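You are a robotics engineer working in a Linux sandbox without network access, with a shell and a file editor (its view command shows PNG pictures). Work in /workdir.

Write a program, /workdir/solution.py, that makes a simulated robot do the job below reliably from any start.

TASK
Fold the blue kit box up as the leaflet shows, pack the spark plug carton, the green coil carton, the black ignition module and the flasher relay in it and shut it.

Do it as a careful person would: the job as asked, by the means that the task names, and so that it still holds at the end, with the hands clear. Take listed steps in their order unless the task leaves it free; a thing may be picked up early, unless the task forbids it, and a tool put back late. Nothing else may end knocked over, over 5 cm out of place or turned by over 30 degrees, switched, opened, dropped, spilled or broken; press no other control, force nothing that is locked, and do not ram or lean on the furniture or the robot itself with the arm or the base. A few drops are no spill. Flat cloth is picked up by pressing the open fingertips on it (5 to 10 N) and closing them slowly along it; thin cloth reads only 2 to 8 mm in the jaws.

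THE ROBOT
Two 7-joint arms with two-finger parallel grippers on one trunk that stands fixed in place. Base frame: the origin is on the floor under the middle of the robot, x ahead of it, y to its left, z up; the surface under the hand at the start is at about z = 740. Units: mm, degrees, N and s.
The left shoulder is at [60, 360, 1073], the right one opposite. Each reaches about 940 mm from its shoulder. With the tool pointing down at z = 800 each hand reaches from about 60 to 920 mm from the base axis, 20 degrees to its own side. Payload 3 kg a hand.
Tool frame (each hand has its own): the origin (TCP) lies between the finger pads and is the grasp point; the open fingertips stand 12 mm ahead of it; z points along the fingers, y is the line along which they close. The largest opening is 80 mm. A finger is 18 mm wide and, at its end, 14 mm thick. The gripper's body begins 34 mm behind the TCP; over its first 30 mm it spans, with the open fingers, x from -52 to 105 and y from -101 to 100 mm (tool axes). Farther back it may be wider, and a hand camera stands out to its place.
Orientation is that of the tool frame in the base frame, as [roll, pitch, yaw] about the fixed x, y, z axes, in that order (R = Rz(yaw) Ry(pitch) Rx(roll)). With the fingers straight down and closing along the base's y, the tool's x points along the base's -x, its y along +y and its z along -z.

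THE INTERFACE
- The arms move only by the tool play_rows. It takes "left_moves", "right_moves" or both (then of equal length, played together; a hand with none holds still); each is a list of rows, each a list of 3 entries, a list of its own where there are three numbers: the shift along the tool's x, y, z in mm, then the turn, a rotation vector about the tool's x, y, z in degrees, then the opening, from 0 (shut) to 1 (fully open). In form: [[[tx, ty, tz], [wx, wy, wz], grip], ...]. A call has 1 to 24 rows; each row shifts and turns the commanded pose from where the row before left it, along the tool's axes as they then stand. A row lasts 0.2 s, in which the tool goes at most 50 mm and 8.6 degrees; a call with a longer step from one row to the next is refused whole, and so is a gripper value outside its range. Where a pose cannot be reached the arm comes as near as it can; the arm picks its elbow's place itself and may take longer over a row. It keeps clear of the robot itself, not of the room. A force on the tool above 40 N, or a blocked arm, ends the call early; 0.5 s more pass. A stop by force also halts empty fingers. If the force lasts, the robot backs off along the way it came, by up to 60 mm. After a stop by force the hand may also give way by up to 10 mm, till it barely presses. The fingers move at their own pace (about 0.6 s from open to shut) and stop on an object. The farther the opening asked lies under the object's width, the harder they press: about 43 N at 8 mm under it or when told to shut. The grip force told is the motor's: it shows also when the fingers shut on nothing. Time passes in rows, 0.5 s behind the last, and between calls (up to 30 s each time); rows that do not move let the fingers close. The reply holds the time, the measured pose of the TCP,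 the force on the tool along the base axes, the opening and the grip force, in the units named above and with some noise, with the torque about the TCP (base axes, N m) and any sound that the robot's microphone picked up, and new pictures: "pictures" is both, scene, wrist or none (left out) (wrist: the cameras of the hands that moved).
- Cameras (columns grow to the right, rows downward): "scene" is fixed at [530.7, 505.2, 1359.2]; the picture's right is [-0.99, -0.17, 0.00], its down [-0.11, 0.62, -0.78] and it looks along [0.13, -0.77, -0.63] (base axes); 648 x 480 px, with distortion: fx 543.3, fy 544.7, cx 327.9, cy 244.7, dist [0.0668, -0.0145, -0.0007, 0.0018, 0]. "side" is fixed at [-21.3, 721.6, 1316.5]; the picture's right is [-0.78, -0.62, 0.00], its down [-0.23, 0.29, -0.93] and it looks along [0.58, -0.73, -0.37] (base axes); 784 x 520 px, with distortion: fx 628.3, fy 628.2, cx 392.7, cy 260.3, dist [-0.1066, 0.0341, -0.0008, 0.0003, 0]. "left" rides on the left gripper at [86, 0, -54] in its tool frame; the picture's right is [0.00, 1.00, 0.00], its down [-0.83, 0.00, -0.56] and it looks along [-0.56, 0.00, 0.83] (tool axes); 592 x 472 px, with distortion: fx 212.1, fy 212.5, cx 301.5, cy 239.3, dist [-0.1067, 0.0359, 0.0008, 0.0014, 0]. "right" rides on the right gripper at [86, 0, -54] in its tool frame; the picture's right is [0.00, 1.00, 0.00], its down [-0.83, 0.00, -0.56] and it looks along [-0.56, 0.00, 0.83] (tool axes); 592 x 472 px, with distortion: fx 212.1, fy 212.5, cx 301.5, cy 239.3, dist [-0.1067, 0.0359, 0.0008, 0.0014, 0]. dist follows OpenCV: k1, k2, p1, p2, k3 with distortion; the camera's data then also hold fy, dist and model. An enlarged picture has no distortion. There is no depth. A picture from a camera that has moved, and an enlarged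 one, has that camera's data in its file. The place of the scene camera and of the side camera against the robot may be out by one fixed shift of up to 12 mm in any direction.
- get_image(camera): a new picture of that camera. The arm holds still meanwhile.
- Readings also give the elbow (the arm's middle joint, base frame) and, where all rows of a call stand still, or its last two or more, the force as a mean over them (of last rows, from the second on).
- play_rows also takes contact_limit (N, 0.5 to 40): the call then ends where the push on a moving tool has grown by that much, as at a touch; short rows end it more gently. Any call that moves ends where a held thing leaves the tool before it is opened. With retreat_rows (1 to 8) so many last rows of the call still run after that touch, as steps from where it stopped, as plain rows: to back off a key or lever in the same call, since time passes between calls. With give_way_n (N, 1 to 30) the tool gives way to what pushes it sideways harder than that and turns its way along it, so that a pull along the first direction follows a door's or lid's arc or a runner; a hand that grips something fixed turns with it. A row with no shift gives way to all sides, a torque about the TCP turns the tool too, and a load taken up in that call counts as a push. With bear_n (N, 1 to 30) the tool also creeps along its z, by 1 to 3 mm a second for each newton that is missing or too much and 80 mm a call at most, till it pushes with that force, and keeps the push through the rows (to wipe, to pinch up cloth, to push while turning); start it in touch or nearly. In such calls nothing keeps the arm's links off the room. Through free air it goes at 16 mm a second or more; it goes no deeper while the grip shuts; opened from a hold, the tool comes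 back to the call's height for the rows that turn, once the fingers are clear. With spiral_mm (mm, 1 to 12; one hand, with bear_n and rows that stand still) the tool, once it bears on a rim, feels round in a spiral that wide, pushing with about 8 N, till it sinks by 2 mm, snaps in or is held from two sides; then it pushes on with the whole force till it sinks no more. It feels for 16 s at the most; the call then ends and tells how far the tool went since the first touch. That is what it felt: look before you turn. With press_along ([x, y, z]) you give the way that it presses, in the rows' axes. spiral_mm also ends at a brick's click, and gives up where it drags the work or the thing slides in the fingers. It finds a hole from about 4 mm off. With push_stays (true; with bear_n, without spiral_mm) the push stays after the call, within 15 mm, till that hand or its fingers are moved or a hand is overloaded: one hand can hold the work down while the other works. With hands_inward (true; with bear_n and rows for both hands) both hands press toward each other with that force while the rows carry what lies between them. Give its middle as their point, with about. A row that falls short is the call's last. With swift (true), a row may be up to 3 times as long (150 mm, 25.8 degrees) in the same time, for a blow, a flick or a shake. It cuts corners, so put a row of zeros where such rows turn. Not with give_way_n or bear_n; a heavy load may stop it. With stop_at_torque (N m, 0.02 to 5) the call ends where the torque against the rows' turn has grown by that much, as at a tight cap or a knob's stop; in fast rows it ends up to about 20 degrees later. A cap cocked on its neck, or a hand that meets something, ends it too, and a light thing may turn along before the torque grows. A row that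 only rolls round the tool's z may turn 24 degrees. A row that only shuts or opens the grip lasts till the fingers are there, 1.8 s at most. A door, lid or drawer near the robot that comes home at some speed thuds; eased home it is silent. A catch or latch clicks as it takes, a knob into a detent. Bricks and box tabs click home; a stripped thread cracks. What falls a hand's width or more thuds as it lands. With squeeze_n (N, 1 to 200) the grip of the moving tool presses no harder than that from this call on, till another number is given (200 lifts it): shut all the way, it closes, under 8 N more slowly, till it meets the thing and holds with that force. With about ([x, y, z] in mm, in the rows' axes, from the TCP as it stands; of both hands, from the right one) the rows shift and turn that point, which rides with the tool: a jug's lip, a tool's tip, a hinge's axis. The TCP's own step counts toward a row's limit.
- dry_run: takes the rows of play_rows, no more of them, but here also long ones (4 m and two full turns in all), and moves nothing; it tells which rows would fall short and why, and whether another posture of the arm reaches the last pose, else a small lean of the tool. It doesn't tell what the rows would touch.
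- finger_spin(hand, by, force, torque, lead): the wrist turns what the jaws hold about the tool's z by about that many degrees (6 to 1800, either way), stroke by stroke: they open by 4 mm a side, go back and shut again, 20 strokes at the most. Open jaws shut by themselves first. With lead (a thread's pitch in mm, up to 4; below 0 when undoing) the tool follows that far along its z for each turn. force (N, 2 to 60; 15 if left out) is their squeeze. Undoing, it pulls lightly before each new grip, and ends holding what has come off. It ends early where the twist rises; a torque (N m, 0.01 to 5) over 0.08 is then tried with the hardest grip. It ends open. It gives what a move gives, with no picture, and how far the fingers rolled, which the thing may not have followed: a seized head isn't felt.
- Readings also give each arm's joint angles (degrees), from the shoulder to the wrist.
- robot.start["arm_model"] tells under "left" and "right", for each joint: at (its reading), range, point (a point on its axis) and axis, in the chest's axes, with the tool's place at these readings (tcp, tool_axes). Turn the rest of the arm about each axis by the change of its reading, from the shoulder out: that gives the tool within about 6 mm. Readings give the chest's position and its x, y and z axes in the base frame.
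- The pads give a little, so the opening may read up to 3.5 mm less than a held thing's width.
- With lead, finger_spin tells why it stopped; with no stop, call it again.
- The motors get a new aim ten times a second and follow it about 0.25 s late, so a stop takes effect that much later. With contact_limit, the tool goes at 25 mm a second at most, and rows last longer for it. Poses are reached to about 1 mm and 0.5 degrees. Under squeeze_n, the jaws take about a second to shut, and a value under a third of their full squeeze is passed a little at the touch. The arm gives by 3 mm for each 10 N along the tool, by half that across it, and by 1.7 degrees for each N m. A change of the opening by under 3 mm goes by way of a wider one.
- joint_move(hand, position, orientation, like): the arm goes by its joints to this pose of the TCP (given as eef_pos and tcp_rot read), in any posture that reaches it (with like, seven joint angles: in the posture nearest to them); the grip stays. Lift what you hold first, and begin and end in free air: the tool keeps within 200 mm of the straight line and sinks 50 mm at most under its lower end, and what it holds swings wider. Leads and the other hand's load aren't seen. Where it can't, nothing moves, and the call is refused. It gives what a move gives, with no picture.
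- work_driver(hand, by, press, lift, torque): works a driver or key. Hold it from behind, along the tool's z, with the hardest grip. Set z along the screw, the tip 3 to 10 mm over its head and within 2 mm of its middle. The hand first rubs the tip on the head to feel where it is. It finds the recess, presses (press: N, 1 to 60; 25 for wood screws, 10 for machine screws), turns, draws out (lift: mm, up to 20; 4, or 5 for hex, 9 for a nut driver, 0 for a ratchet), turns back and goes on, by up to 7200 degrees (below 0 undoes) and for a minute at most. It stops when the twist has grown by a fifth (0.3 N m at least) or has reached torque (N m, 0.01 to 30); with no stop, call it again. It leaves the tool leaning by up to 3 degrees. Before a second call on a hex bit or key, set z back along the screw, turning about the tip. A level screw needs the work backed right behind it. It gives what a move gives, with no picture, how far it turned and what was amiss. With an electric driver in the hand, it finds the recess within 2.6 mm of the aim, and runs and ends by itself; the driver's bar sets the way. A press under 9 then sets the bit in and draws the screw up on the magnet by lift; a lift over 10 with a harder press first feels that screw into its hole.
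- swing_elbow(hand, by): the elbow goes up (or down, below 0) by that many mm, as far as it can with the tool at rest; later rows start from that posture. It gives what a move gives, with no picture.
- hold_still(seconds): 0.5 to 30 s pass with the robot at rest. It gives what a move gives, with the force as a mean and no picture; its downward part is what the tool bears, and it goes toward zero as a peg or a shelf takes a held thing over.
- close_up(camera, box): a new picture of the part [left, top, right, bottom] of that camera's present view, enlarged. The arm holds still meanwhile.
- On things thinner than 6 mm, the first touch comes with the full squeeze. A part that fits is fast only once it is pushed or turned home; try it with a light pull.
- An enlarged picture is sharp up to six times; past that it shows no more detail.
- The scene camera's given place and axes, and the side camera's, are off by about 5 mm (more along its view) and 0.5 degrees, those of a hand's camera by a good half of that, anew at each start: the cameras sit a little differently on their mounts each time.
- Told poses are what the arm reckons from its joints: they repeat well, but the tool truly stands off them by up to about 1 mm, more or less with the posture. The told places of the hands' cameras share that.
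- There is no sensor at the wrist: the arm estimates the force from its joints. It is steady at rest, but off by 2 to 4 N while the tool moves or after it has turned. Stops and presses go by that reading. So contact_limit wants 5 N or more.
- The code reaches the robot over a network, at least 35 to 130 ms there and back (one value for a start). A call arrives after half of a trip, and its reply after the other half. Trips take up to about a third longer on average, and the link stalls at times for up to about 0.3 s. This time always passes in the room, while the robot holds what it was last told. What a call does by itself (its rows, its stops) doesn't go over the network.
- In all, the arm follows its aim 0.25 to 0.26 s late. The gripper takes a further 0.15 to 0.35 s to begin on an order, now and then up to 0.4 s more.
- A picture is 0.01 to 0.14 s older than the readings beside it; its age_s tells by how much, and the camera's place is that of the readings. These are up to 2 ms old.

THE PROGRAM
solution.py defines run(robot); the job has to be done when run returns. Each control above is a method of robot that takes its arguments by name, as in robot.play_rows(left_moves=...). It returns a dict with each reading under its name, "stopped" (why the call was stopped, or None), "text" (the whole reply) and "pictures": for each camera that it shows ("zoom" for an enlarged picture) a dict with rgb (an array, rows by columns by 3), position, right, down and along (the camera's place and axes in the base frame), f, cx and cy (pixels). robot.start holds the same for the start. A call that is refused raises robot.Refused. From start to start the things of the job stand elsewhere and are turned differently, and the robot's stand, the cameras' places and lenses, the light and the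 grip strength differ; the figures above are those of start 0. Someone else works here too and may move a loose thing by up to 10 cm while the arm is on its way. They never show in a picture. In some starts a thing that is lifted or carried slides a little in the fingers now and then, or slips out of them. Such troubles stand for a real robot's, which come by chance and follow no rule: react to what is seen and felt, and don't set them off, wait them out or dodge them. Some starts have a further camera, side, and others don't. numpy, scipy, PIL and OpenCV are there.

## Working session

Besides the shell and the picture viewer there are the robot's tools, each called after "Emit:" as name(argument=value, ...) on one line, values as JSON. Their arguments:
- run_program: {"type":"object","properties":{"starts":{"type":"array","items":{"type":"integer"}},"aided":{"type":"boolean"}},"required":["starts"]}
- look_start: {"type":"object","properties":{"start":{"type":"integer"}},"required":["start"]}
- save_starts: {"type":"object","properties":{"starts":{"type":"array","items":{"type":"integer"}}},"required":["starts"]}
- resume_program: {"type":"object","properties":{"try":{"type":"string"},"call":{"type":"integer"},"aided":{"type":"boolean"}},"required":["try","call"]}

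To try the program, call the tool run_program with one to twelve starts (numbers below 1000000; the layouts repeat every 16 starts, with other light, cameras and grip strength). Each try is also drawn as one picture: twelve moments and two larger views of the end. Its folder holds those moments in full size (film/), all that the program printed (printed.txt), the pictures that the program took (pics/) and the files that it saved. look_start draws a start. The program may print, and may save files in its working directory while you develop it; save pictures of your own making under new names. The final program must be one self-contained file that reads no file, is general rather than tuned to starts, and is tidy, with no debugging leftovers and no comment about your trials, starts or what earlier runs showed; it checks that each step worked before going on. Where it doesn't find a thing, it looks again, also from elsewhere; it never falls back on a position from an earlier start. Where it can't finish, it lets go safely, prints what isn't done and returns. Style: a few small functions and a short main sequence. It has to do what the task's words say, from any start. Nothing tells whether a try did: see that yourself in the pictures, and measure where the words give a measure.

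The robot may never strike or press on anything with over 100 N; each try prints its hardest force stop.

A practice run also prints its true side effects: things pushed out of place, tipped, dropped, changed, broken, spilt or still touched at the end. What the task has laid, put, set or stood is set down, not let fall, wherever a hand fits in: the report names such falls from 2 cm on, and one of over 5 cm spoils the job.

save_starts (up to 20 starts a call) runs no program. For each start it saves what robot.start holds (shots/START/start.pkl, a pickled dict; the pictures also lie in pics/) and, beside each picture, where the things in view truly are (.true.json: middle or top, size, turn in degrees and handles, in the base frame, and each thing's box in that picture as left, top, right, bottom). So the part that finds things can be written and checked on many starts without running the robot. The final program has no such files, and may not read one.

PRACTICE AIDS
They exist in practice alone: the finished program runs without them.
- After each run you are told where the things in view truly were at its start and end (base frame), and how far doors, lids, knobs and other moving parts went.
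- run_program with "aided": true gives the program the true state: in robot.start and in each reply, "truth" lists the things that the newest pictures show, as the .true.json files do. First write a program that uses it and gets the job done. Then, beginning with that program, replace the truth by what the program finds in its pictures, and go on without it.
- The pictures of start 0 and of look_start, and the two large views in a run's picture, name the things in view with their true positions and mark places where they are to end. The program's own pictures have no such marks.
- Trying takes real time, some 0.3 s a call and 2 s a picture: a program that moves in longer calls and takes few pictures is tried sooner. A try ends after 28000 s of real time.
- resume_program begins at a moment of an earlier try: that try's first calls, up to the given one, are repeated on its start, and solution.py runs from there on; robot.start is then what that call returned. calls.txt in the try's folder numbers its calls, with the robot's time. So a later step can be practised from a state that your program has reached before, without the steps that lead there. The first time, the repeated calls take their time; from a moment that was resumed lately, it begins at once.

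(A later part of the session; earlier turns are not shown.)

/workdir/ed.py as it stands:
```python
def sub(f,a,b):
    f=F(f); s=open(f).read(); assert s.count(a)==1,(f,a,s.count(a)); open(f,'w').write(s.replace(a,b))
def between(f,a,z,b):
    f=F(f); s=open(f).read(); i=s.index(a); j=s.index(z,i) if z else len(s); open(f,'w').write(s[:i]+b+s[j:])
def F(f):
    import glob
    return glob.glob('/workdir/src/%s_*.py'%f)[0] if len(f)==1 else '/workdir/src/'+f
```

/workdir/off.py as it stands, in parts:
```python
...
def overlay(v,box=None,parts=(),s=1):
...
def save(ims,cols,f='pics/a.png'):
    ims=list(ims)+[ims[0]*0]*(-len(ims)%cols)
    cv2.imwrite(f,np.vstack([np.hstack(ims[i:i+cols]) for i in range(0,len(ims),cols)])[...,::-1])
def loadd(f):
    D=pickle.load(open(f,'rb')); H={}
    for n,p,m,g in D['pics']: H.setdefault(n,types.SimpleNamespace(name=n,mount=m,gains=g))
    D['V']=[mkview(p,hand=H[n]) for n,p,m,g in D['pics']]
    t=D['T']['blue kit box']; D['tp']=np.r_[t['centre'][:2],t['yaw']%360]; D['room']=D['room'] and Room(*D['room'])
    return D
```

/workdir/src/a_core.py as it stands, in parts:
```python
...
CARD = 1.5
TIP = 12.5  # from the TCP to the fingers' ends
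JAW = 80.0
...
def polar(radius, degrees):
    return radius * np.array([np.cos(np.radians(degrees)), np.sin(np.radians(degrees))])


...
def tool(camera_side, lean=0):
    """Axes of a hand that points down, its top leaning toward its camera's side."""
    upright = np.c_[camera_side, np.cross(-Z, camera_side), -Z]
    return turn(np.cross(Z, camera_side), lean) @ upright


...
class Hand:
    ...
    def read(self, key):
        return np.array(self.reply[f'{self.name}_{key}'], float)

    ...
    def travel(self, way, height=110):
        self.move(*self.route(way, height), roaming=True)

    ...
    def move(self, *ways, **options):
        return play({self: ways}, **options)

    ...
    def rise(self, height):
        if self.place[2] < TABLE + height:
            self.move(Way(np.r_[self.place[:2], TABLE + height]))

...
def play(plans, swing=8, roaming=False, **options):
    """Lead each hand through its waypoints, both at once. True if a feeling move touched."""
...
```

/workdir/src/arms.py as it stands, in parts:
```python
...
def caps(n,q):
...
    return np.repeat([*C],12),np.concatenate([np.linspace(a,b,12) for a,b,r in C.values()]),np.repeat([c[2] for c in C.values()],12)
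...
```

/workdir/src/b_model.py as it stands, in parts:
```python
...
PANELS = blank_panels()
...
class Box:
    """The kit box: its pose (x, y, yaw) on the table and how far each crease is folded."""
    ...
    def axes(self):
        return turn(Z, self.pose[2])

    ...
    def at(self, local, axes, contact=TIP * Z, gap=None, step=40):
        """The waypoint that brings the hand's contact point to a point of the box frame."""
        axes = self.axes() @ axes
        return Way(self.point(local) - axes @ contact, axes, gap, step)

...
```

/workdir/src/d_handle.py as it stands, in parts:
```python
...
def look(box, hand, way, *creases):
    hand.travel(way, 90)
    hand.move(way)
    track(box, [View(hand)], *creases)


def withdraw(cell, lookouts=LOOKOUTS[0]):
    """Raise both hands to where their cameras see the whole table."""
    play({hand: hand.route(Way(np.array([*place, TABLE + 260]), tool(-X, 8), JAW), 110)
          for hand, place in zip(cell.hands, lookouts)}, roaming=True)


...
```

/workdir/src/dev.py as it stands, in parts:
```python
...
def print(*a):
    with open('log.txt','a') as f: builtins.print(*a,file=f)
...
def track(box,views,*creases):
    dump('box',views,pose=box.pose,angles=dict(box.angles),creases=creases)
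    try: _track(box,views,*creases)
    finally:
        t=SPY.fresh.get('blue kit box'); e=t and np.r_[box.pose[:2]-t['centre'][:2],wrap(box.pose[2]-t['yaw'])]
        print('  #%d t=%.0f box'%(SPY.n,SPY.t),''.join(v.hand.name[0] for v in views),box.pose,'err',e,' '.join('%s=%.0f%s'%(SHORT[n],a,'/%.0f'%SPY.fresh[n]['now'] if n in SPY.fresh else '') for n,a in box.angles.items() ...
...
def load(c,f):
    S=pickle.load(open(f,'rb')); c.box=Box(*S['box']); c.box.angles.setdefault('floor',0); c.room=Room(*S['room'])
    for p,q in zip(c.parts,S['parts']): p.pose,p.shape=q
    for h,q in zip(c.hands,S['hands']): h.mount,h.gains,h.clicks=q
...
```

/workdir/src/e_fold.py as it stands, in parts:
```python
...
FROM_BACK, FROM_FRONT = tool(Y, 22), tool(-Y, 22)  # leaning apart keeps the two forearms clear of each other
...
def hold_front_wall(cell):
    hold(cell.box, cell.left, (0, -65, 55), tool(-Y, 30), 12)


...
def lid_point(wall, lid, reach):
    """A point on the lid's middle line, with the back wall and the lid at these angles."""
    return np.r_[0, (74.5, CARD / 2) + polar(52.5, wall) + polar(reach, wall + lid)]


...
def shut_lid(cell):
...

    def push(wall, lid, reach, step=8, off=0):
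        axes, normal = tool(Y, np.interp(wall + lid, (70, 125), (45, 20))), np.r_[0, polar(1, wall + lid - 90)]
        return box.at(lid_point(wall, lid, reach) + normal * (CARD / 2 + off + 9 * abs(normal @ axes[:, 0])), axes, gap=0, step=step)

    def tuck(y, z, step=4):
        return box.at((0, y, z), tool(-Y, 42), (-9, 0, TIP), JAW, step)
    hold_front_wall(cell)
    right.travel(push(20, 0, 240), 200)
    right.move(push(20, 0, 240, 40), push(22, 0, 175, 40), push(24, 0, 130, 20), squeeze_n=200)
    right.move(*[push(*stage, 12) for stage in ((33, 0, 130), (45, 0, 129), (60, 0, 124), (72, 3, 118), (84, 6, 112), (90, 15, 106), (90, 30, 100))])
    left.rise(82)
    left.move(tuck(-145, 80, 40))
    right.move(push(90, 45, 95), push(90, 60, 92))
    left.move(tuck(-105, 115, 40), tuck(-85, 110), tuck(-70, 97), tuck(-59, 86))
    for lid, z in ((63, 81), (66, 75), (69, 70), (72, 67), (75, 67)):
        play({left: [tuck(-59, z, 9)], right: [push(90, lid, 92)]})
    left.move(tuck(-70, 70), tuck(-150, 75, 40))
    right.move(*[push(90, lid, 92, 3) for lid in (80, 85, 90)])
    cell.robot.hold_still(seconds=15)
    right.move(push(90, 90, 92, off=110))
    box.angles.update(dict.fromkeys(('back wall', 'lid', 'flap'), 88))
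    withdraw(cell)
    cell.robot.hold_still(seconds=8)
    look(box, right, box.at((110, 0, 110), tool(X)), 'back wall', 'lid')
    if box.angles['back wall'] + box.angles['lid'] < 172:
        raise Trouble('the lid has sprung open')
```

```bash
cd /workdir && cat src/arms.py; tail -3 runs/073_start9/arms.txt; grep room runs/058_start9/log.txt; python3 - <<'E'
from ed import *
between('e','    def push(wall, lid, reach','    left.rise(82)','''    def push(wall, lid, reach, step=8):
        normal = np.r_[0, polar(1, wall + lid - 90)]
        return box.at(lid_point(wall, lid, reach) + normal * (CARD / 2 + 9 * abs(normal @ FROM_BACK[:, 0])), FROM_BACK, gap=0, step=step)

    def tuck(y, z, step=4):
        return box.at((0, y, z), tool(-Y, 42), (-9, 0, TIP), JAW, step)
    stages = (35, 0, 152), (48, 0, 148), (62, 0, 140), (72, 3, 132), (84, 6, 122), (90, 15, 108), (90, 30, 100)
    hold_front_wall(cell)
    right.travel(push(28, 0, 180), 200)
    right.move(push(28, 0, 180, 40), *[push(*stage, 12) for stage in stages], squeeze_n=200)
''')
sub('e',"    right.move(push(90, 90, 92, off=110))\n","")
E
python3 fake.py && ./mk 9 99 073_start9 1 9
```

```text
import pickle
AM=pickle.load(open('/workdir/shots/9/start.pkl','rb'))['arm_model']
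def fk(n,q):
    M=AM[n]; R=np.eye(3); t=np.array([0,0,1073.]); P=[]; A=[]
    for a,q0,p,ax in zip(q,M['at'],M['point'],M['axis']):
        p=np.array(p); P.append(R@p+t); A.append(R@ax); Q=turn(ax,a-q0); t=t+R@(p-Q@p); R=R@Q
    return R@M['tcp']+t,R@np.array(M['tool_axes']).T,P,A
def caps(n,q):
    t,R,P,A=fk(n,q); W=P[4]; x,y,z=R.T; A=np.array(A)*(-1 if n=='left' else 1)
    C={'upper':(P[1],P[2],60),'elbow':(P[3]-55*A[3],P[3]+55*A[3],57),'fore':(W-384*A[4],W-200*A[4],57),'plate':(W-220*A[4]+55*A[5],W+90*A[5],40),'l6':(W-5*A[5],W+50*A[5],50),'l6b':(W,t-207*z,47),
       'col':(t-250*z,t-130*z,45),'knob':(t-125*z-60*x,t-125*z,28),'hand':(t-68*z-75*y,t-68*z+75*y,30),'cam':(t-68*z+95*x,t-90*z+30*x,20),'fing':(t,t-30*z,14)}
    return np.repeat([*C],12),np.concatenate([np.linspace(a,b,12) for a,b,r in C.values()]),np.repeat([c[2] for c in C.values()],12)
def gap_between(ql,qr):
    (nl,pl,rl),(nr,pr,rr)=caps('left',ql),caps('right',qr); D=cdist(pl,pr)-rl[:,None]-rr; i,j=np.unravel_index(D.argmin(),D.shape)
    return D.min(),nl[i]+'/'+nr[j]
def ik(n,p,A,ey,q):
    def f(q):
        t,R,P,_=fk(n,q); return np.r_[t-p,5*Rotation.from_matrix(R.T@A).as_rotvec(degrees=True),P[3][1]-ey]
    return least_squares(f,q).x
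242 340 knob/hand door 69 p [595 -35 808] [ 354  359 1215] [-11  53  45 110 -21  17 -53] [ 587 -439  974] [ 163 -343 1383] [ 58   7 -71 132  45  44 -82]
243 340 knob/hand door 173 j [595 -35 808] [ 354  361 1214] [-11  53  45 110 -21  17 -53] [ 588 -440  975] [ 195 -239 1345] [ 68  30 -87 130  65  61 -93]
244 385 plate/elbow door 110 p [595 -35 808] [ 354  361 1214] [-11  53  45 110 -21  17 -54] [ 593 -457  950] [ 248 -302 1334] [  39   29  -66  120   65   78 -131]
  room [ 499. -636.  267.  863. -514.  -44.]
369 [ 590. -110.  180.] [array([ 582., -154.,   -0.]), array([587., -92., -90.]), array([536., -91.,  60.]), array([ 642., -105.,   90.])]
```

Emit:
resume_program(try="073_start9", call=472, aided=true)

```text
start 9: the program ran to its end; ended at 894 s after 20 calls; force stops 1, the hardest at 54 N; side effects: kit box roll is still touched; kit box lid is still touched; picture: runs/074_start9/film.png
truly, at the start (base frame, mm): blue kit box middle [667.0, -218.0, 741.0], turned -6.0 degrees; spark plug carton middle [727.0, -511.0, 752.0], turned -112.0 degrees; blue kit box inside top [667.0, -217.0, 742.0], turned -6.0 degrees; green coil carton middle [570.0, -546.0, 762.0], turned -95.0 degrees; black ignition module middle [673.0, 182.0, 751.0], turned -128.0 degrees; flasher relay middle [547.0, 131.0, 760.0], turned -85.0 degrees; blue kit box lid flap middle [695.0, 71.0, 741.0], turned to 0.0 degrees (shut 90.0, open 0.0); blue kit box left lid wing middle [584.0, -8.0, 741.0], turned to 0.0 degrees (shut 90.0, open 0.0); blue kit box lid middle [686.0, -22.0, 741.0], turned to 0.0 degrees (shut 90.0, open 0.0); blue kit box left front ear middle [546.0, -308.0, 741.0], turned to -0.0 degrees (shut 90.0, open 0.0); blue kit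 box left back ear middle [566.0, -108.0, 741.0], turned to 0.0 degrees (shut 90.0, open 0.0); blue kit box inner wall middle [652.0, -375.0, 741.0], turned to -0.0 degrees (shut 90.0, open 0.0); blue kit box wall top middle [654.0, -347.0, 741.0], turned to -0.0 degrees (shut 90.0, open 0.0); blue kit box right lid wing middle [789.0, -28.0, 741.0], turned to 0.0 degrees (shut 90.0, open 0.0); blue kit box back wall middle [677.0, -118.0, 741.0], turned to -0.0 degrees (shut 90.0, open 0.0); blue kit box left side middle [555.0, -207.0, 741.0], turned to -0.0 degrees (shut 90.0, open 0.0)
truly, at the end (base frame, mm): blue kit box middle [600.0, -101.0, 741.0], turned -179.0 degrees; spark plug carton middle [594.0, -143.0, 754.0], turned -178.0 degrees; blue kit box inside top [601.0, -102.0, 742.0], turned -179.0 degrees; green coil carton middle [653.0, -93.0, 764.0], turned 2.0 degrees; black ignition module middle [597.0, -80.0, 753.0], turned 91.0 degrees; flasher relay middle [546.0, -81.0, 762.0], turned -19.0 degrees; blue kit box wall top middle [599.0, -29.0, 793.0], turned to 90.4 degrees (shut 90.0, open 0.0); blue kit box lid flap middle [601.0, -129.0, 928.0], turned to 44.1 degrees (shut 90.0, open 0.0); blue kit box front wall middle [599.0, -26.0, 767.0], turned to 89.5 degrees (shut 90.0, open 0.0); blue kit box lid middle [602.0, -175.0, 853.0], turned to 50.1 degrees (shut 90.0, open 0.0); blue kit box right lid wing middle [519.0, -157.0, 849.0], turned to 89.1 degrees (shut 90.0, open 0.0); blue kit box left lid wing middle [684.0, -153.0, 849.0], turned to 91.4 degrees (shut 90.0, open 0.0); blue kit box right side middle [514.0, -103.0, 767.0], turned to 89.3 degrees (shut 90.0, open 0.0); blue kit box left side middle [687.0, -99.0, 767.0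], turned to 89.3 degrees (shut 90.0, open 0.0); blue kit box back wall middle [602.0, -188.0, 764.0], turned to 61.2 degrees (shut 90.0, open 0.0); blue kit box right back ear middle [544.0, -174.0, 767.0], turned to 91.9 degrees (shut 90.0, open 0.0)
truly, parts that move: blue kit box lid flap turns from 90 (shut) to 0 (open) degrees: 0 at the start, 0 to 89.8 on the way, 44.1 at the end; blue kit box left lid wing turns from 90 (shut) to 0 (open) degrees: 0 at the start, 0 to 153.4 on the way, 91.4 at the end; blue kit box lid turns from 90 (shut) to 0 (open) degrees: 0 at the start, -0.9 to 59.4 on the way, 50.1 at the end; blue kit box left front ear turns from 90 (shut) to 0 (open) degrees: -0 at the start, -0 to 89.9 on the way, 89.6 at the end; blue kit box left back ear turns from 90 (shut) to 0 (open) degrees: 0 at the start, -16.9 to 150.7 on the way, 89.7 at the end; blue kit box inner wall turns from 90 (shut) to 0 (open) degrees: -0 at the start, -0 to 88.8 on the way, 88.8 at the end; blue kit box wall top turns from 90 (shut) to 0 (open) degrees: -0 at the start, -0 to 90.5 on the way, 90.4 at the end; blue kit box right lid wing turns from 90 (shut) to 0 (open) degrees: 0 at the start, 0 to 149.8 on the way, 89.1 at the end
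```

```bash
cd /workdir && ./lg 260 'drift|parts fl'
```

```text
/workdir/runs/074_start9
STEP 9 shut_lid #0 t=864 real 0
    #1 t=866 None [] l [589.4  26.3 955.2] F[-2.2  1.3  1.3] w80.0 r [ 583.6 -419.8 1000. ] F[-2.6 -0.5 -2.6] w79.8
    #2 t=868 None [] l [584.1 174.8 993.5] F[-0.2  0.6  0.4] w80.0 r [ 583.8 -418.6  999.2] F[-1.1  0.9 -2.8] w79.8
    #3 t=869 None [] l [ 583.1  198.9 1000.4] F[ 0.4  2.2 -0.9] w80.0 r [ 582.9 -419.8  999.5] F[-1.4 -0.4 -2.1] w79.8
  #5 t=869 box lr [ 595.1 -106.4  179.9] err [ 0.1  1.6 -0.1] FW=91/90 WT=98/90 IW=88/89 BW=35/33 flap=51/44 NS=88 NFE=83 NBE=93/91 NWG=95/89 FS=90 FFE=92/90 FBE=102/90 FWG=108/91
  #5 parts 
    #6 t=872 None [] l [588.3 101.7 938.4] F[ 1.4  1.7 -0.3] w80.0
    #7 t=873 None []
    #8 t=875 None [] l [594.2 -15.7 862.6] F[-0.5  1.5  1.4] w80.0
    #9 t=877 None []
    #10 t=878 None [] l [595.2 -34.6 850.7] F[0.5 1.8 2.7] w80.0
    #11 t=879 None [] l [595.3 -35.  812.1] F[-0.7  1.4  1.3] w80.0
    #12 t=880 None [] l [595.3 -34.8 807.8] F[-1.5  2.3 11.3] w79.8
    #13 t=882 None [] r [ 588.3 -409.1  975.8] F[-0.5  0.8 -0.7] w0.0
    #14 t=883 None []
    #15 t=885 None [] r [ 593.1 -396.9  944.7] F[-1.9  3.1 -1. ] w0.0
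    #16 t=886 None []
    #17 t=887 None [] r [ 594.2 -394.6  939.6] F[ 1.8  3.5 -1. ] w0.0
    #18 t=892 None [] r [ 594.9 -191.6  923.3] F[0.1 4.4 1. ] w0.0
    #19 t=894 stopped in row 6 (right hand): the force on the to ['stopped in row 6 (right hand): the force on the tool passed its limit at 54 N (the readings are from after the stop); the commanded pose is now the me'] r [ 599.3 -165.   914.4] F[ 0.2  5.1 -1.
#19 2) for stage in stages], squeeze_n=200)
    ~~~~~~~~~~^^^^^^^^^^^^^^^^^^^^^^^^^^^^^^^^^^^^^^^^^^^^^^^^^^^^^^^^^^^^^^^^^^^^^^^^^^^^^^
  File "solution.py", line 147, in move
    return play({self: ways}, **options)
  File "solution.py", line 180, in play
    raise (Slip if 'left the tool' in fault else Trouble)(fault)
<run_path>.Trouble: stopped in row 6 (right hand): the force on the tool passed its limit at 54 N (the readings are from after the stop); the commanded pose is now the measured one
```

```bash
cd /workdir && cat > x1.py <<'E'
def exp(c):
    load(c,'/workdir/runs/073_start9/state9.pkl'); right=c.right; box=c.box
    def push(wall, lid, reach, step=8):
        normal = np.r_[0, polar(1, wall + lid - 90)]
        return box.at(lid_point(wall, lid, reach) + normal * (CARD / 2 + 9 * abs(normal @ FROM_BACK[:, 0])), FROM_BACK, gap=0, step=step)
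    stages = (35, 0, 152),(41,0,150), (48, 0, 148),(55,0,144), (62, 0, 140),(67,1,136), (72, 3, 132),(78,4,127), (84, 6, 122)
    hold_front_wall(c)
    right.travel(push(28, 0, 180), 200)
    right.move(push(28, 0, 180, 40), squeeze_n=200)
    for s in stages:
        right.move(push(*s,12)); rep(c,right,s,('left','side'))
E
./mx x1.py; grep -h "C \|^C\|^in" runs/049_start8/printed.txt runs/049_start8/log.txt 2>/dev/null | cut -c1-250 | head -20
```

```text
(no output)
```

Emit:
resume_program(try="073_start9", call=472, aided=true)

```text
start 9: the program ran to its end; ended at 890 s after 37 calls; force stops 0; side effects: kit box roll is still touched; kit box lid is still touched; picture: runs/075_start9/film.png
truly, at the start (base frame, mm): blue kit box middle [667.0, -218.0, 741.0], turned -6.0 degrees; spark plug carton middle [727.0, -511.0, 752.0], turned -112.0 degrees; blue kit box inside top [667.0, -217.0, 742.0], turned -6.0 degrees; green coil carton middle [570.0, -546.0, 762.0], turned -95.0 degrees; black ignition module middle [673.0, 182.0, 751.0], turned -128.0 degrees; flasher relay middle [547.0, 131.0, 760.0], turned -85.0 degrees; blue kit box lid flap middle [695.0, 71.0, 741.0], turned to 0.0 degrees (shut 90.0, open 0.0); blue kit box left lid wing middle [584.0, -8.0, 741.0], turned to 0.0 degrees (shut 90.0, open 0.0); blue kit box lid middle [686.0, -22.0, 741.0], turned to 0.0 degrees (shut 90.0, open 0.0); blue kit box left front ear middle [546.0, -308.0, 741.0], turned to -0.0 degrees (shut 90.0, open 0.0); blue kit box left back ear middle [566.0, -108.0, 741.0], turned to 0.0 degrees (shut 90.0, open 0.0); blue kit box inner wall middle [652.0, -375.0, 741.0], turned to -0.0 degrees (shut 90.0, open 0.0); blue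 kit box wall top middle [654.0, -347.0, 741.0], turned to -0.0 degrees (shut 90.0, open 0.0); blue kit box right lid wing middle [789.0, -28.0, 741.0], turned to 0.0 degrees (shut 90.0, open 0.0); blue kit box back wall middle [677.0, -118.0, 741.0], turned to -0.0 degrees (shut 90.0, open 0.0); blue kit box left side middle [555.0, -207.0, 741.0], turned to -0.0 degrees (shut 90.0, open 0.0)
truly, at the end (base frame, mm): blue kit box middle [596.0, -108.0, 741.0], turned -180.0 degrees; spark plug carton middle [589.0, -150.0, 754.0], turned -179.0 degrees; blue kit box inside top [596.0, -110.0, 742.0], turned -180.0 degrees; green coil carton middle [648.0, -101.0, 764.0], turned 1.0 degrees; black ignition module middle [593.0, -87.0, 753.0], turned 90.0 degrees; flasher relay middle [542.0, -88.0, 762.0], turned -20.0 degrees; blue kit box wall top middle [595.0, -36.0, 793.0], turned to 90.5 degrees (shut 90.0, open 0.0); blue kit box lid flap middle [596.0, -168.0, 931.0], turned to 44.3 degrees (shut 90.0, open 0.0); blue kit box front wall middle [595.0, -33.0, 767.0], turned to 89.5 degrees (shut 90.0, open 0.0); blue kit box lid middle [596.0, -202.0, 850.0], turned to 53.4 degrees (shut 90.0, open 0.0); blue kit box right lid wing middle [513.0, -182.0, 849.0], turned to 89.1 degrees (shut 90.0, open 0.0); blue kit box left lid wing middle [678.0, -181.0, 849.0], turned to 91.3 degrees (shut 90.0, open 0.0); blue kit box right side middle [509.0, -109.0, 767.0], turned to 89.3 degrees (shut 90.0, open 0.0); blue kit box left side middle [682.0, -108.0, 767.0], turned to 89.3 degrees (shut 90.0, open 0.0); blue kit box right back ear middle [538.0, -180.0, 767.0], turned to 91.4 degrees (shut 90.0, open 0.0); blue kit box left back ear middle [655.0, -180.0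, 767.0], turned to 89.7 degrees (shut 90.0, open 0.0)
truly, parts that move: blue kit box lid flap turns from 90 (shut) to 0 (open) degrees: 0 at the start, 0 to 56.8 on the way, 44.3 at the end; blue kit box left lid wing turns from 90 (shut) to 0 (open) degrees: 0 at the start, 0 to 91.3 on the way, 91.3 at the end; blue kit box lid turns from 90 (shut) to 0 (open) degrees: 0 at the start, -0.9 to 53.5 on the way, 53.4 at the end; blue kit box left front ear turns from 90 (shut) to 0 (open) degrees: -0 at the start, -0 to 89.6 on the way, 89.6 at the end; blue kit box left back ear turns from 90 (shut) to 0 (open) degrees: 0 at the start, 0 to 89.7 on the way, 89.7 at the end; blue kit box inner wall turns from 90 (shut) to 0 (open) degrees: -0 at the start, -0 to 88.7 on the way, 88.7 at the end; blue kit box wall top turns from 90 (shut) to 0 (open) degrees: -0 at the start, -0 to 90.5 on the way, 90.5 at the end; blue kit box right lid wing turns from 90 (shut) to 0 (open) degrees: 0 at the start, 0 to 89.1 on the way, 89.1 at the end
```

```bash
cd /workdir && ./lg 260 'drift|parts fl'
```

```text
/workdir/runs/075_start9
(35, 0, 152) #13 d [0.3 1.3 0.8] F [-1.5 -0.   0.3] w 0.0 [ 595. -108.  180.] FW=90 WT=90 IW=89 flap=57 NS=89 NWG=89 FS=89 FFE=90 FWG=91
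(41, 0, 150) #16 d [ 0.5  0.9 -0.3] F [-0.1 -2.   1.6] w 0.0 [ 596. -108.  180.] FW=90 WT=90 IW=89 flap=48 NS=89 NWG=89 FS=89 FFE=90 FWG=91
(48, 0, 148) #19 d [ 0.5  0.1 -0.4] F [-0.2 -2.3 -0.3] w 0.0 [ 596. -108.  180.] FW=90 WT=90 IW=89 flap=44 NS=89 NWG=89 FS=89 FFE=90 FWG=91
(55, 0, 144) #22 d [0.1 0.6 0.1] F [ 0.  -2.8 -0.1] w 0.0 [ 596. -108.  180.] FW=90 WT=90 IW=89 flap=44 NS=89 NWG=89 FS=89 FFE=90 FWG=91
(62, 0, 140) #25 d [0.  1.9 1.9] F [ 0.2 -1.6  4.1] w 0.0 [ 596. -108.  180.] FW=90 WT=90 IW=89 lid=6 flap=44 NS=89 NWG=89 FS=89 FFE=90 FWG=91
(67, 1, 136) #28 d [-0.1  1.4  2.2] F [ 0.3 -1.4  3.6] w 0.0 [ 596. -108.  180.] FW=90 WT=90 IW=89 lid=23 flap=44 NS=89 NWG=89 FS=89 FFE=90 FWG=91
(72, 3, 132) #31 d [-0.   0.9  0.8] F [ 0.7 -1.6  1.5] w 0.0 [ 596. -108.  180.] FW=90 WT=90 IW=89 lid=36 flap=44 NS=89 NWG=89 FS=89 FFE=90 FWG=91
(78, 4, 127) #34 d [-0.1  0.6  1. ] F [ 1.9 -3.1  1.3] w 0.0 [ 596. -108.  180.] FW=90 WT=90 IW=89 lid=45 flap=44 NS=89 NWG=89 FS=89 FFE=90 FWG=91
(84, 6, 122) #37 d [ 0.5 -0.2  0.1] F [-0.4 -3.3  0.9] w 0.0 [ 596. -108.  180.] FW=90 WT=90 IW=89 lid=53 flap=44 NS=89 NWG=89 FS=89 FFE=90 FWG=91
```

```bash
cd /workdir && cat > x1.py <<'E'
def exp(c):
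    load(c,'/workdir/runs/073_start9/state9.pkl'); right=c.right; left=c.left; box=c.box; axes=tool(Y,28)
    def push(wall, lid, reach=93, step=8):
        normal = np.r_[0, polar(1, wall + lid - 90)]
        return box.at(lid_point(wall, lid, reach) + normal * (CARD / 2 + 9 * abs(normal @ axes[:, 0])), axes, gap=0, step=step)
    def tuck(y, z, step=4):
        return box.at((0, y, z), tool(-Y, 42), (-9, 0, TIP), JAW, step)
    def R(tag,h=right):
        rep(c,h,tag,('left','right')); n,p,r=caps('right',right.read('joint angles')); print('      miny %.0f'%(p[:,1]-r).min())
    n,p,r=caps('right',[39,29,-66,120,65,78,-131]); print('hit at',(p[:,1]-r).min())
    stages = (24,0,141),(35, 0, 139), (48, 0, 137), (62, 0, 135), (75, 0, 132), (85, 0, 128),(87,0,110),(88,0,95),(90,15),(90,30)
    hold_front_wall(c)
    right.travel(push(22, 0, 168), 200); R('above')
    right.move(push(22, 0, 168, 40), squeeze_n=200); R('down')
    for s in stages:
        right.move(push(*s,step=10)); R(s)
    left.rise(82)
    left.move(tuck(-145, 80, 40))
    right.move(push(90, 45), push(90, 60)); R(60)
    left.move(tuck(-105, 115, 40), tuck(-85, 110), tuck(-70, 97), tuck(-59, 86)); R('tuck',left)
    for lid, z in ((63, 81), (66, 75), (69, 70), (72, 67), (75, 67)):
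        play({left: [tuck(-59, z, 9)], right: [push(90, lid)]}); R(lid,left)
    left.move(tuck(-70, 70), tuck(-150, 75, 40))
    for lid in (80,85,90): right.move(push(90, lid, step=3)); R(lid)
    c.robot.hold_still(seconds=15)
    withdraw(c); R('free')
    c.robot.hold_still(seconds=8)
    box.angles.update(dict.fromkeys(('back wall', 'lid', 'flap'), 88))
    look(box, right, box.at((110, 0, 110), tool(X)), 'back wall', 'lid')
    c.robot.hold_still(seconds=20); R('later')
E
./mx x1.py
```

```text
(no output)
```

Emit:
resume_program(try="073_start9", call=472, aided=true)

```text
start 9: the program ran to its end; ended at 974 s after 93 calls; force stops 0; side effects: none; picture: runs/076_start9/film.png
truly, at the start (base frame, mm): blue kit box middle [667.0, -218.0, 741.0], turned -6.0 degrees; spark plug carton middle [727.0, -511.0, 752.0], turned -112.0 degrees; blue kit box inside top [667.0, -217.0, 742.0], turned -6.0 degrees; green coil carton middle [570.0, -546.0, 762.0], turned -95.0 degrees; black ignition module middle [673.0, 182.0, 751.0], turned -128.0 degrees; flasher relay middle [547.0, 131.0, 760.0], turned -85.0 degrees; blue kit box lid flap middle [695.0, 71.0, 741.0], turned to 0.0 degrees (shut 90.0, open 0.0); blue kit box left lid wing middle [584.0, -8.0, 741.0], turned to 0.0 degrees (shut 90.0, open 0.0); blue kit box lid middle [686.0, -22.0, 741.0], turned to 0.0 degrees (shut 90.0, open 0.0); blue kit box left front ear middle [546.0, -308.0, 741.0], turned to -0.0 degrees (shut 90.0, open 0.0); blue kit box left back ear middle [566.0, -108.0, 741.0], turned to 0.0 degrees (shut 90.0, open 0.0); blue kit box inner wall middle [652.0, -375.0, 741.0], turned to -0.0 degrees (shut 90.0, open 0.0); blue kit box wall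 top middle [654.0, -347.0, 741.0], turned to -0.0 degrees (shut 90.0, open 0.0); blue kit box right lid wing middle [789.0, -28.0, 741.0], turned to 0.0 degrees (shut 90.0, open 0.0); blue kit box back wall middle [677.0, -118.0, 741.0], turned to -0.0 degrees (shut 90.0, open 0.0); blue kit box left side middle [555.0, -207.0, 741.0], turned to -0.0 degrees (shut 90.0, open 0.0)
truly, at the end (base frame, mm): blue kit box middle [597.0, -105.0, 741.0], turned -180.0 degrees; spark plug carton middle [590.0, -147.0, 754.0], turned -179.0 degrees; blue kit box inside top [597.0, -106.0, 742.0], turned -180.0 degrees; green coil carton middle [649.0, -98.0, 764.0], turned 1.0 degrees; black ignition module middle [594.0, -83.0, 753.0], turned 90.0 degrees; flasher relay middle [543.0, -84.0, 762.0], turned -20.0 degrees; blue kit box right lid wing middle [514.0, -118.0, 828.0], turned to 89.0 degrees (shut 90.0, open 0.0); blue kit box right side middle [511.0, -105.0, 767.0], turned to 89.3 degrees (shut 90.0, open 0.0); blue kit box lid middle [597.0, -134.0, 841.0], turned to 55.0 degrees (shut 90.0, open 0.0); blue kit box lid flap middle [597.0, -60.0, 889.0], turned to 40.3 degrees (shut 90.0, open 0.0); blue kit box right back ear middle [539.0, -178.0, 767.0], turned to 89.2 degrees (shut 90.0, open 0.0); blue kit box wall top middle [596.0, -32.0, 793.0], turned to 90.4 degrees (shut 90.0, open 0.0); blue kit box inner wall middle [596.0, -35.0, 767.0], turned to 88.8 degrees (shut 90.0, open 0.0); blue kit box front wall middle [596.0, -30.0, 767.0], turned to 89.5 degrees (shut 90.0, open 0.0); blue kit box back wall middle [597.0, -183.0, 767.0], turned to 82.4 degrees (shut 90.0, open 0.0); blue kit box left lid wing middle [679.0, -117.0, 828.0], turned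 to 91.3 degrees (shut 90.0, open 0.0)
truly, parts that move: blue kit box lid flap turns from 90 (shut) to 0 (open) degrees: 0 at the start, 0 to 89.6 on the way, 40.3 at the end; blue kit box left lid wing turns from 90 (shut) to 0 (open) degrees: 0 at the start, 0 to 91.3 on the way, 91.3 at the end; blue kit box lid turns from 90 (shut) to 0 (open) degrees: 0 at the start, -0.9 to 87.5 on the way, 55 at the end; blue kit box left front ear turns from 90 (shut) to 0 (open) degrees: -0 at the start, -0 to 89.9 on the way, 89.7 at the end; blue kit box left back ear turns from 90 (shut) to 0 (open) degrees: 0 at the start, 0 to 90.1 on the way, 89.2 at the end; blue kit box inner wall turns from 90 (shut) to 0 (open) degrees: -0 at the start, -0 to 88.8 on the way, 88.8 at the end; blue kit box wall top turns from 90 (shut) to 0 (open) degrees: -0 at the start, -0 to 90.5 on the way, 90.4 at the end; blue kit box right lid wing turns from 90 (shut) to 0 (open) degrees: 0 at the start, 0 to 89.1 on the way, 89 at the end
```

```bash
cd /workdir && ./lg 260 'drift|parts fl|miny -[34]' | sed 's/FW=90 WT=90 IW=89//'
```

```text
/workdir/runs/076_start9
hit at -655.6063738688708
above #10 d [0.1 0.6 0.1] F [ 0.3 -2.5 -0.5] w 0.0 [ 595. -108.  180.]  BW=33 flap=44 NS=89 NBE=91 FS=89 FFE=90 FBE=90
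      miny -557
down #13 d [0.2 0.4 0.1] F [ 0.4 -2.7 -2.1] w 0.0 [ 595. -108.  180.]  flap=44 NS=89 NBE=91 NWG=89 FS=89 FBE=90 FWG=91
      miny -558
(24, 0, 141) #16 d [0.  0.4 0.3] F [ 1.2 -2.4 -0.6] w 0.0 [ 595. -108.  180.] FW=90 WT=90 flap=63 NS=89 NBE=91 NWG=89 FS=89 FBE=90 FWG=91
      miny -529
(35, 0, 139) #19 d [-0.2  0.1 -0.1] F [ 0.7 -3.7 -1.5] w 0.0 [ 596. -108.  180.] FW=90 WT=90 flap=44 NS=89 NBE=91 NWG=89 FS=89 FBE=90 FWG=91
      miny -512
(48, 0, 137) #22 d [-0.1  0.6 -0.4] F [-0.3 -3.9 -1.5] w 0.0 [ 596. -108.  180.] FW=90 WT=90 flap=44 NS=89 NBE=91 NWG=89 FS=89 FBE=90 FWG=91
(62, 0, 135) #25 d [-0.4  0.3 -0.2] F [ 0.2 -2.1 -1.4] w 0.0 [ 596. -108.  180.] FW=90 WT=90 flap=44 NS=89 NBE=91 NWG=89 FS=89 FBE=90 FWG=91
(75, 0, 132) #28 d [-0.3  0.2  0.2] F [-0.7 -2.1 -0.9] w 0.0 [ 596. -108.  180.] FW=90 WT=90 BW=72 lid=4 flap=44 NS=89 NBE=91 NWG=89 FS=89 FWG=91
(85, 0, 128) #31 d [-0.4  0.3  0.2] F [-0.4 -3.  -0.7] w 0.0 [ 596. -108.  180.] FW=90 WT=90 BW=81 lid=6 flap=44 NS=89 NBE=91 NWG=89 FS=89 FWG=91
(87, 0, 110) #34 d [ 0.1  0.3 -0.4] F [ 0.7 -4.1 -0.3] w 0.0 [ 596. -108.  180.] FW=90 WT=90 BW=83 lid=7 flap=44 NS=89 NBE=91 NWG=89 FS=89 FWG=91
(88, 0, 95) #37 d [-0.4  0.4 -0.6] F [ 0.9 -2.9 -0.7] w 0.0 [ 596. -108.  180.] FW=90 WT=90 BW=84 lid=6 flap=44 NS=89 NBE=91 NWG=89 FS=89 FWG=91
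(90, 15) #40 d [ 0.2  0.3 -0.5] F [-0.4 -4.4 -0.8] w 0.0 [ 596. -108.  180.] FW=90 WT=90 BW=90 lid=15 flap=44 NS=89 NBE=91 NWG=89 FS=89 FWG=91
(90, 30) #43 d [ 0.   0.1 -0.2] F [ 0.3 -0.8 -0.2] w 0.0 [ 596. -108.  180.] FW=90 WT=90 BW=90 lid=30 flap=44 NS=89 NBE=91 NWG=89 FS=89 FWG=91
60 #48 d [ 0.1  0.  -0.5] F [ 0.6 -3.1 -0.4] w 0.0 [ 596. -106.  180.] FW=90 WT=90 BW=90 lid=59 flap=44 NS=89 NBE=91 NWG=89 FS=89 FWG=91
tuck #51 d [-0.6 -2.5 -6.1] F [-1.3 -9.1 -2.8] w 79.8 [ 596. -106.  180.] FW=90 WT=90 BW=90 lid=57 flap=86 NS=89 NBE=91 NWG=89 FS=89 FWG=91
63 #54 d [-1.1 -2.5 -7.1] F [ -1.9 -10.   -4. ] w 79.8 [ 597. -106.  180.] FW=90 WT=90 BW=90 lid=59 flap=88 NS=89 NBE=91 NWG=89 FS=89 FWG=91
66 #57 d [-1.  -3.4 -6.8] F [-2.  -7.6 -4.8] w 79.8 [ 597. -106.  180.] FW=90 WT=90 BW=90 lid=61 flap=89 NS=89 NBE=91 NWG=89 FS=89 FWG=91
    #58 t=905 None [] l [595.9 -28.2 807.3] F[ 2.2  9.7 -1.8] w79.8 r [ 595.8 -103.8  845.6] F[-4.9 -3.9 14.9] w0.0
69 #60 d [-0.7 -4.1 -6. ] F [-2.2 -9.7 -1.8] w 79.8 [ 597. -106.  180.] FW=90 WT=90 BW=90 lid=63 flap=90 NS=89 NBE=91 NWG=89 FS=89 FWG=91
    #61 t=906 None [] l [596. -28. 807.] F[-0.7 11.4  3.6] w79.8 r [ 595.9 -103.5  845.1] F[-9.4 -8.6 23.9] w0.0
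72 #63 d [-0.8 -4.3 -3.3] F [  0.7 -11.4   3.6] w 79.8 [ 597. -106.  180.] FW=90 WT=90 BW=90 lid=63 flap=89 NS=89 NBE=91 NWG=89 FS=89 FWG=91
    #64 t=907 None [] l [596.1 -27.9 807. ] F[-0.8  9.6  1.8] w79.8 r [ 596.2 -103.3  844.9] F[-11.1 -10.   32.9] w0.0
75 #66 d [-0.9 -4.4 -3.3] F [ 0.8 -9.6  1.8] w 79.8 [ 597. -106.  180.] FW=89 WT=90 BW=90 lid=63 flap=89 NS=89 NBE=91 NWG=89 FS=89 FWG=91
80 #70 d [-0.3  0.6 -0.3] F [-0.5 -3.5  0.1] w 0.0 [ 596. -105.  180.] FW=90 WT=90 BW=90 lid=80 flap=40 NS=89 NBE=91 NWG=89 FS=89 FWG=91
85 #73 d [-0.3  0.2 -0.3] F [-0.4 -4.3 -1.6] w 0.0 [ 596. -105.  180.] FW=90 WT=90 BW=90 lid=84 flap=40 NS=89 NBE=91 NWG=89 FS=89 FBE=90 FWG=91
90 #76 d [-0.3  0.4  2.2] F [ 0.4 -2.7  5.8] w 0.0 [ 597. -105.  180.] FW=90 WT=90 BW=90 lid=87 flap=29 NS=89 NBE=91 FS=89 FBE=90 FWG=91
free #83 d [ 0.5 -0.2  0.6] F [-0.1  1.1 -2.2] w 79.8 [ 597. -105.  180.] FW=90 WT=90 BW=82 lid=55 flap=40 NBE=89 NWG=89 FBE=89 FWG=91
      miny -525
  #90 t=952 box r [ 595.9 -105.5  179.7] err [-1.1 -0.5 -0.3] FW=89/90 WT=99/90 IW=88/89 BW=84/82 lid=86/55 flap=88/40 NS=82/89 NFE=84 NBE=93/89 NWG=95/89 FS=91 FFE=92 FBE=101 FWG=108/91
later #93 d [ 0.3 -0.1  0.1] F [ 1.2  1.1 -3.6] w 79.8 [ 597. -105.  180.]  BW=82 lid=55 flap=40 NS=89 NBE=89 NWG=89 FWG=91
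```

```bash
cd /workdir && cat > t6.py <<'E'
exec(open('off.py').read())
ims=[]
for f in sys.argv[1:]:
    D=loadd(f)
    A={k:(D['T'][k]['now'] if k in D['T'] else D['angles'][k]) for k in PANELS}
    b=Box(D['tp'],A); c=Box(D['pose'],dict(D['angles']))
    with suppress(Trouble): track(c,D['V'],*D['creases'])
    print({k:(round(c.angles[k]),round(A[k])) for k in A if abs(A[k]-c.angles[k])>4},c.pose-b.pose)
    for v in D['V']: ims+=[overlay(v,b,s=1.2),overlay(v,c,s=1.2)]
save(ims,2)
E
python3 t6.py runs/076_start9/d0090_box.pkl runs/073_start9/d0234_box.pkl
```

```text
{'wall top': (99, 90), 'lid': (86, 55), 'flap': (88, 40), 'near side': (82, 89), 'near wing': (95, 89), 'far back ear': (101, 89), 'far wing': (108, 91)} [-1.05 -0.48 -0.32]
{'wall top': (98, 90), 'flap': (51, 44), 'near front ear': (84, 90), 'near wing': (96, 89), 'far back ear': (101, 90), 'far wing': (108, 91)} [-0.16  1.47 -0.01]
```

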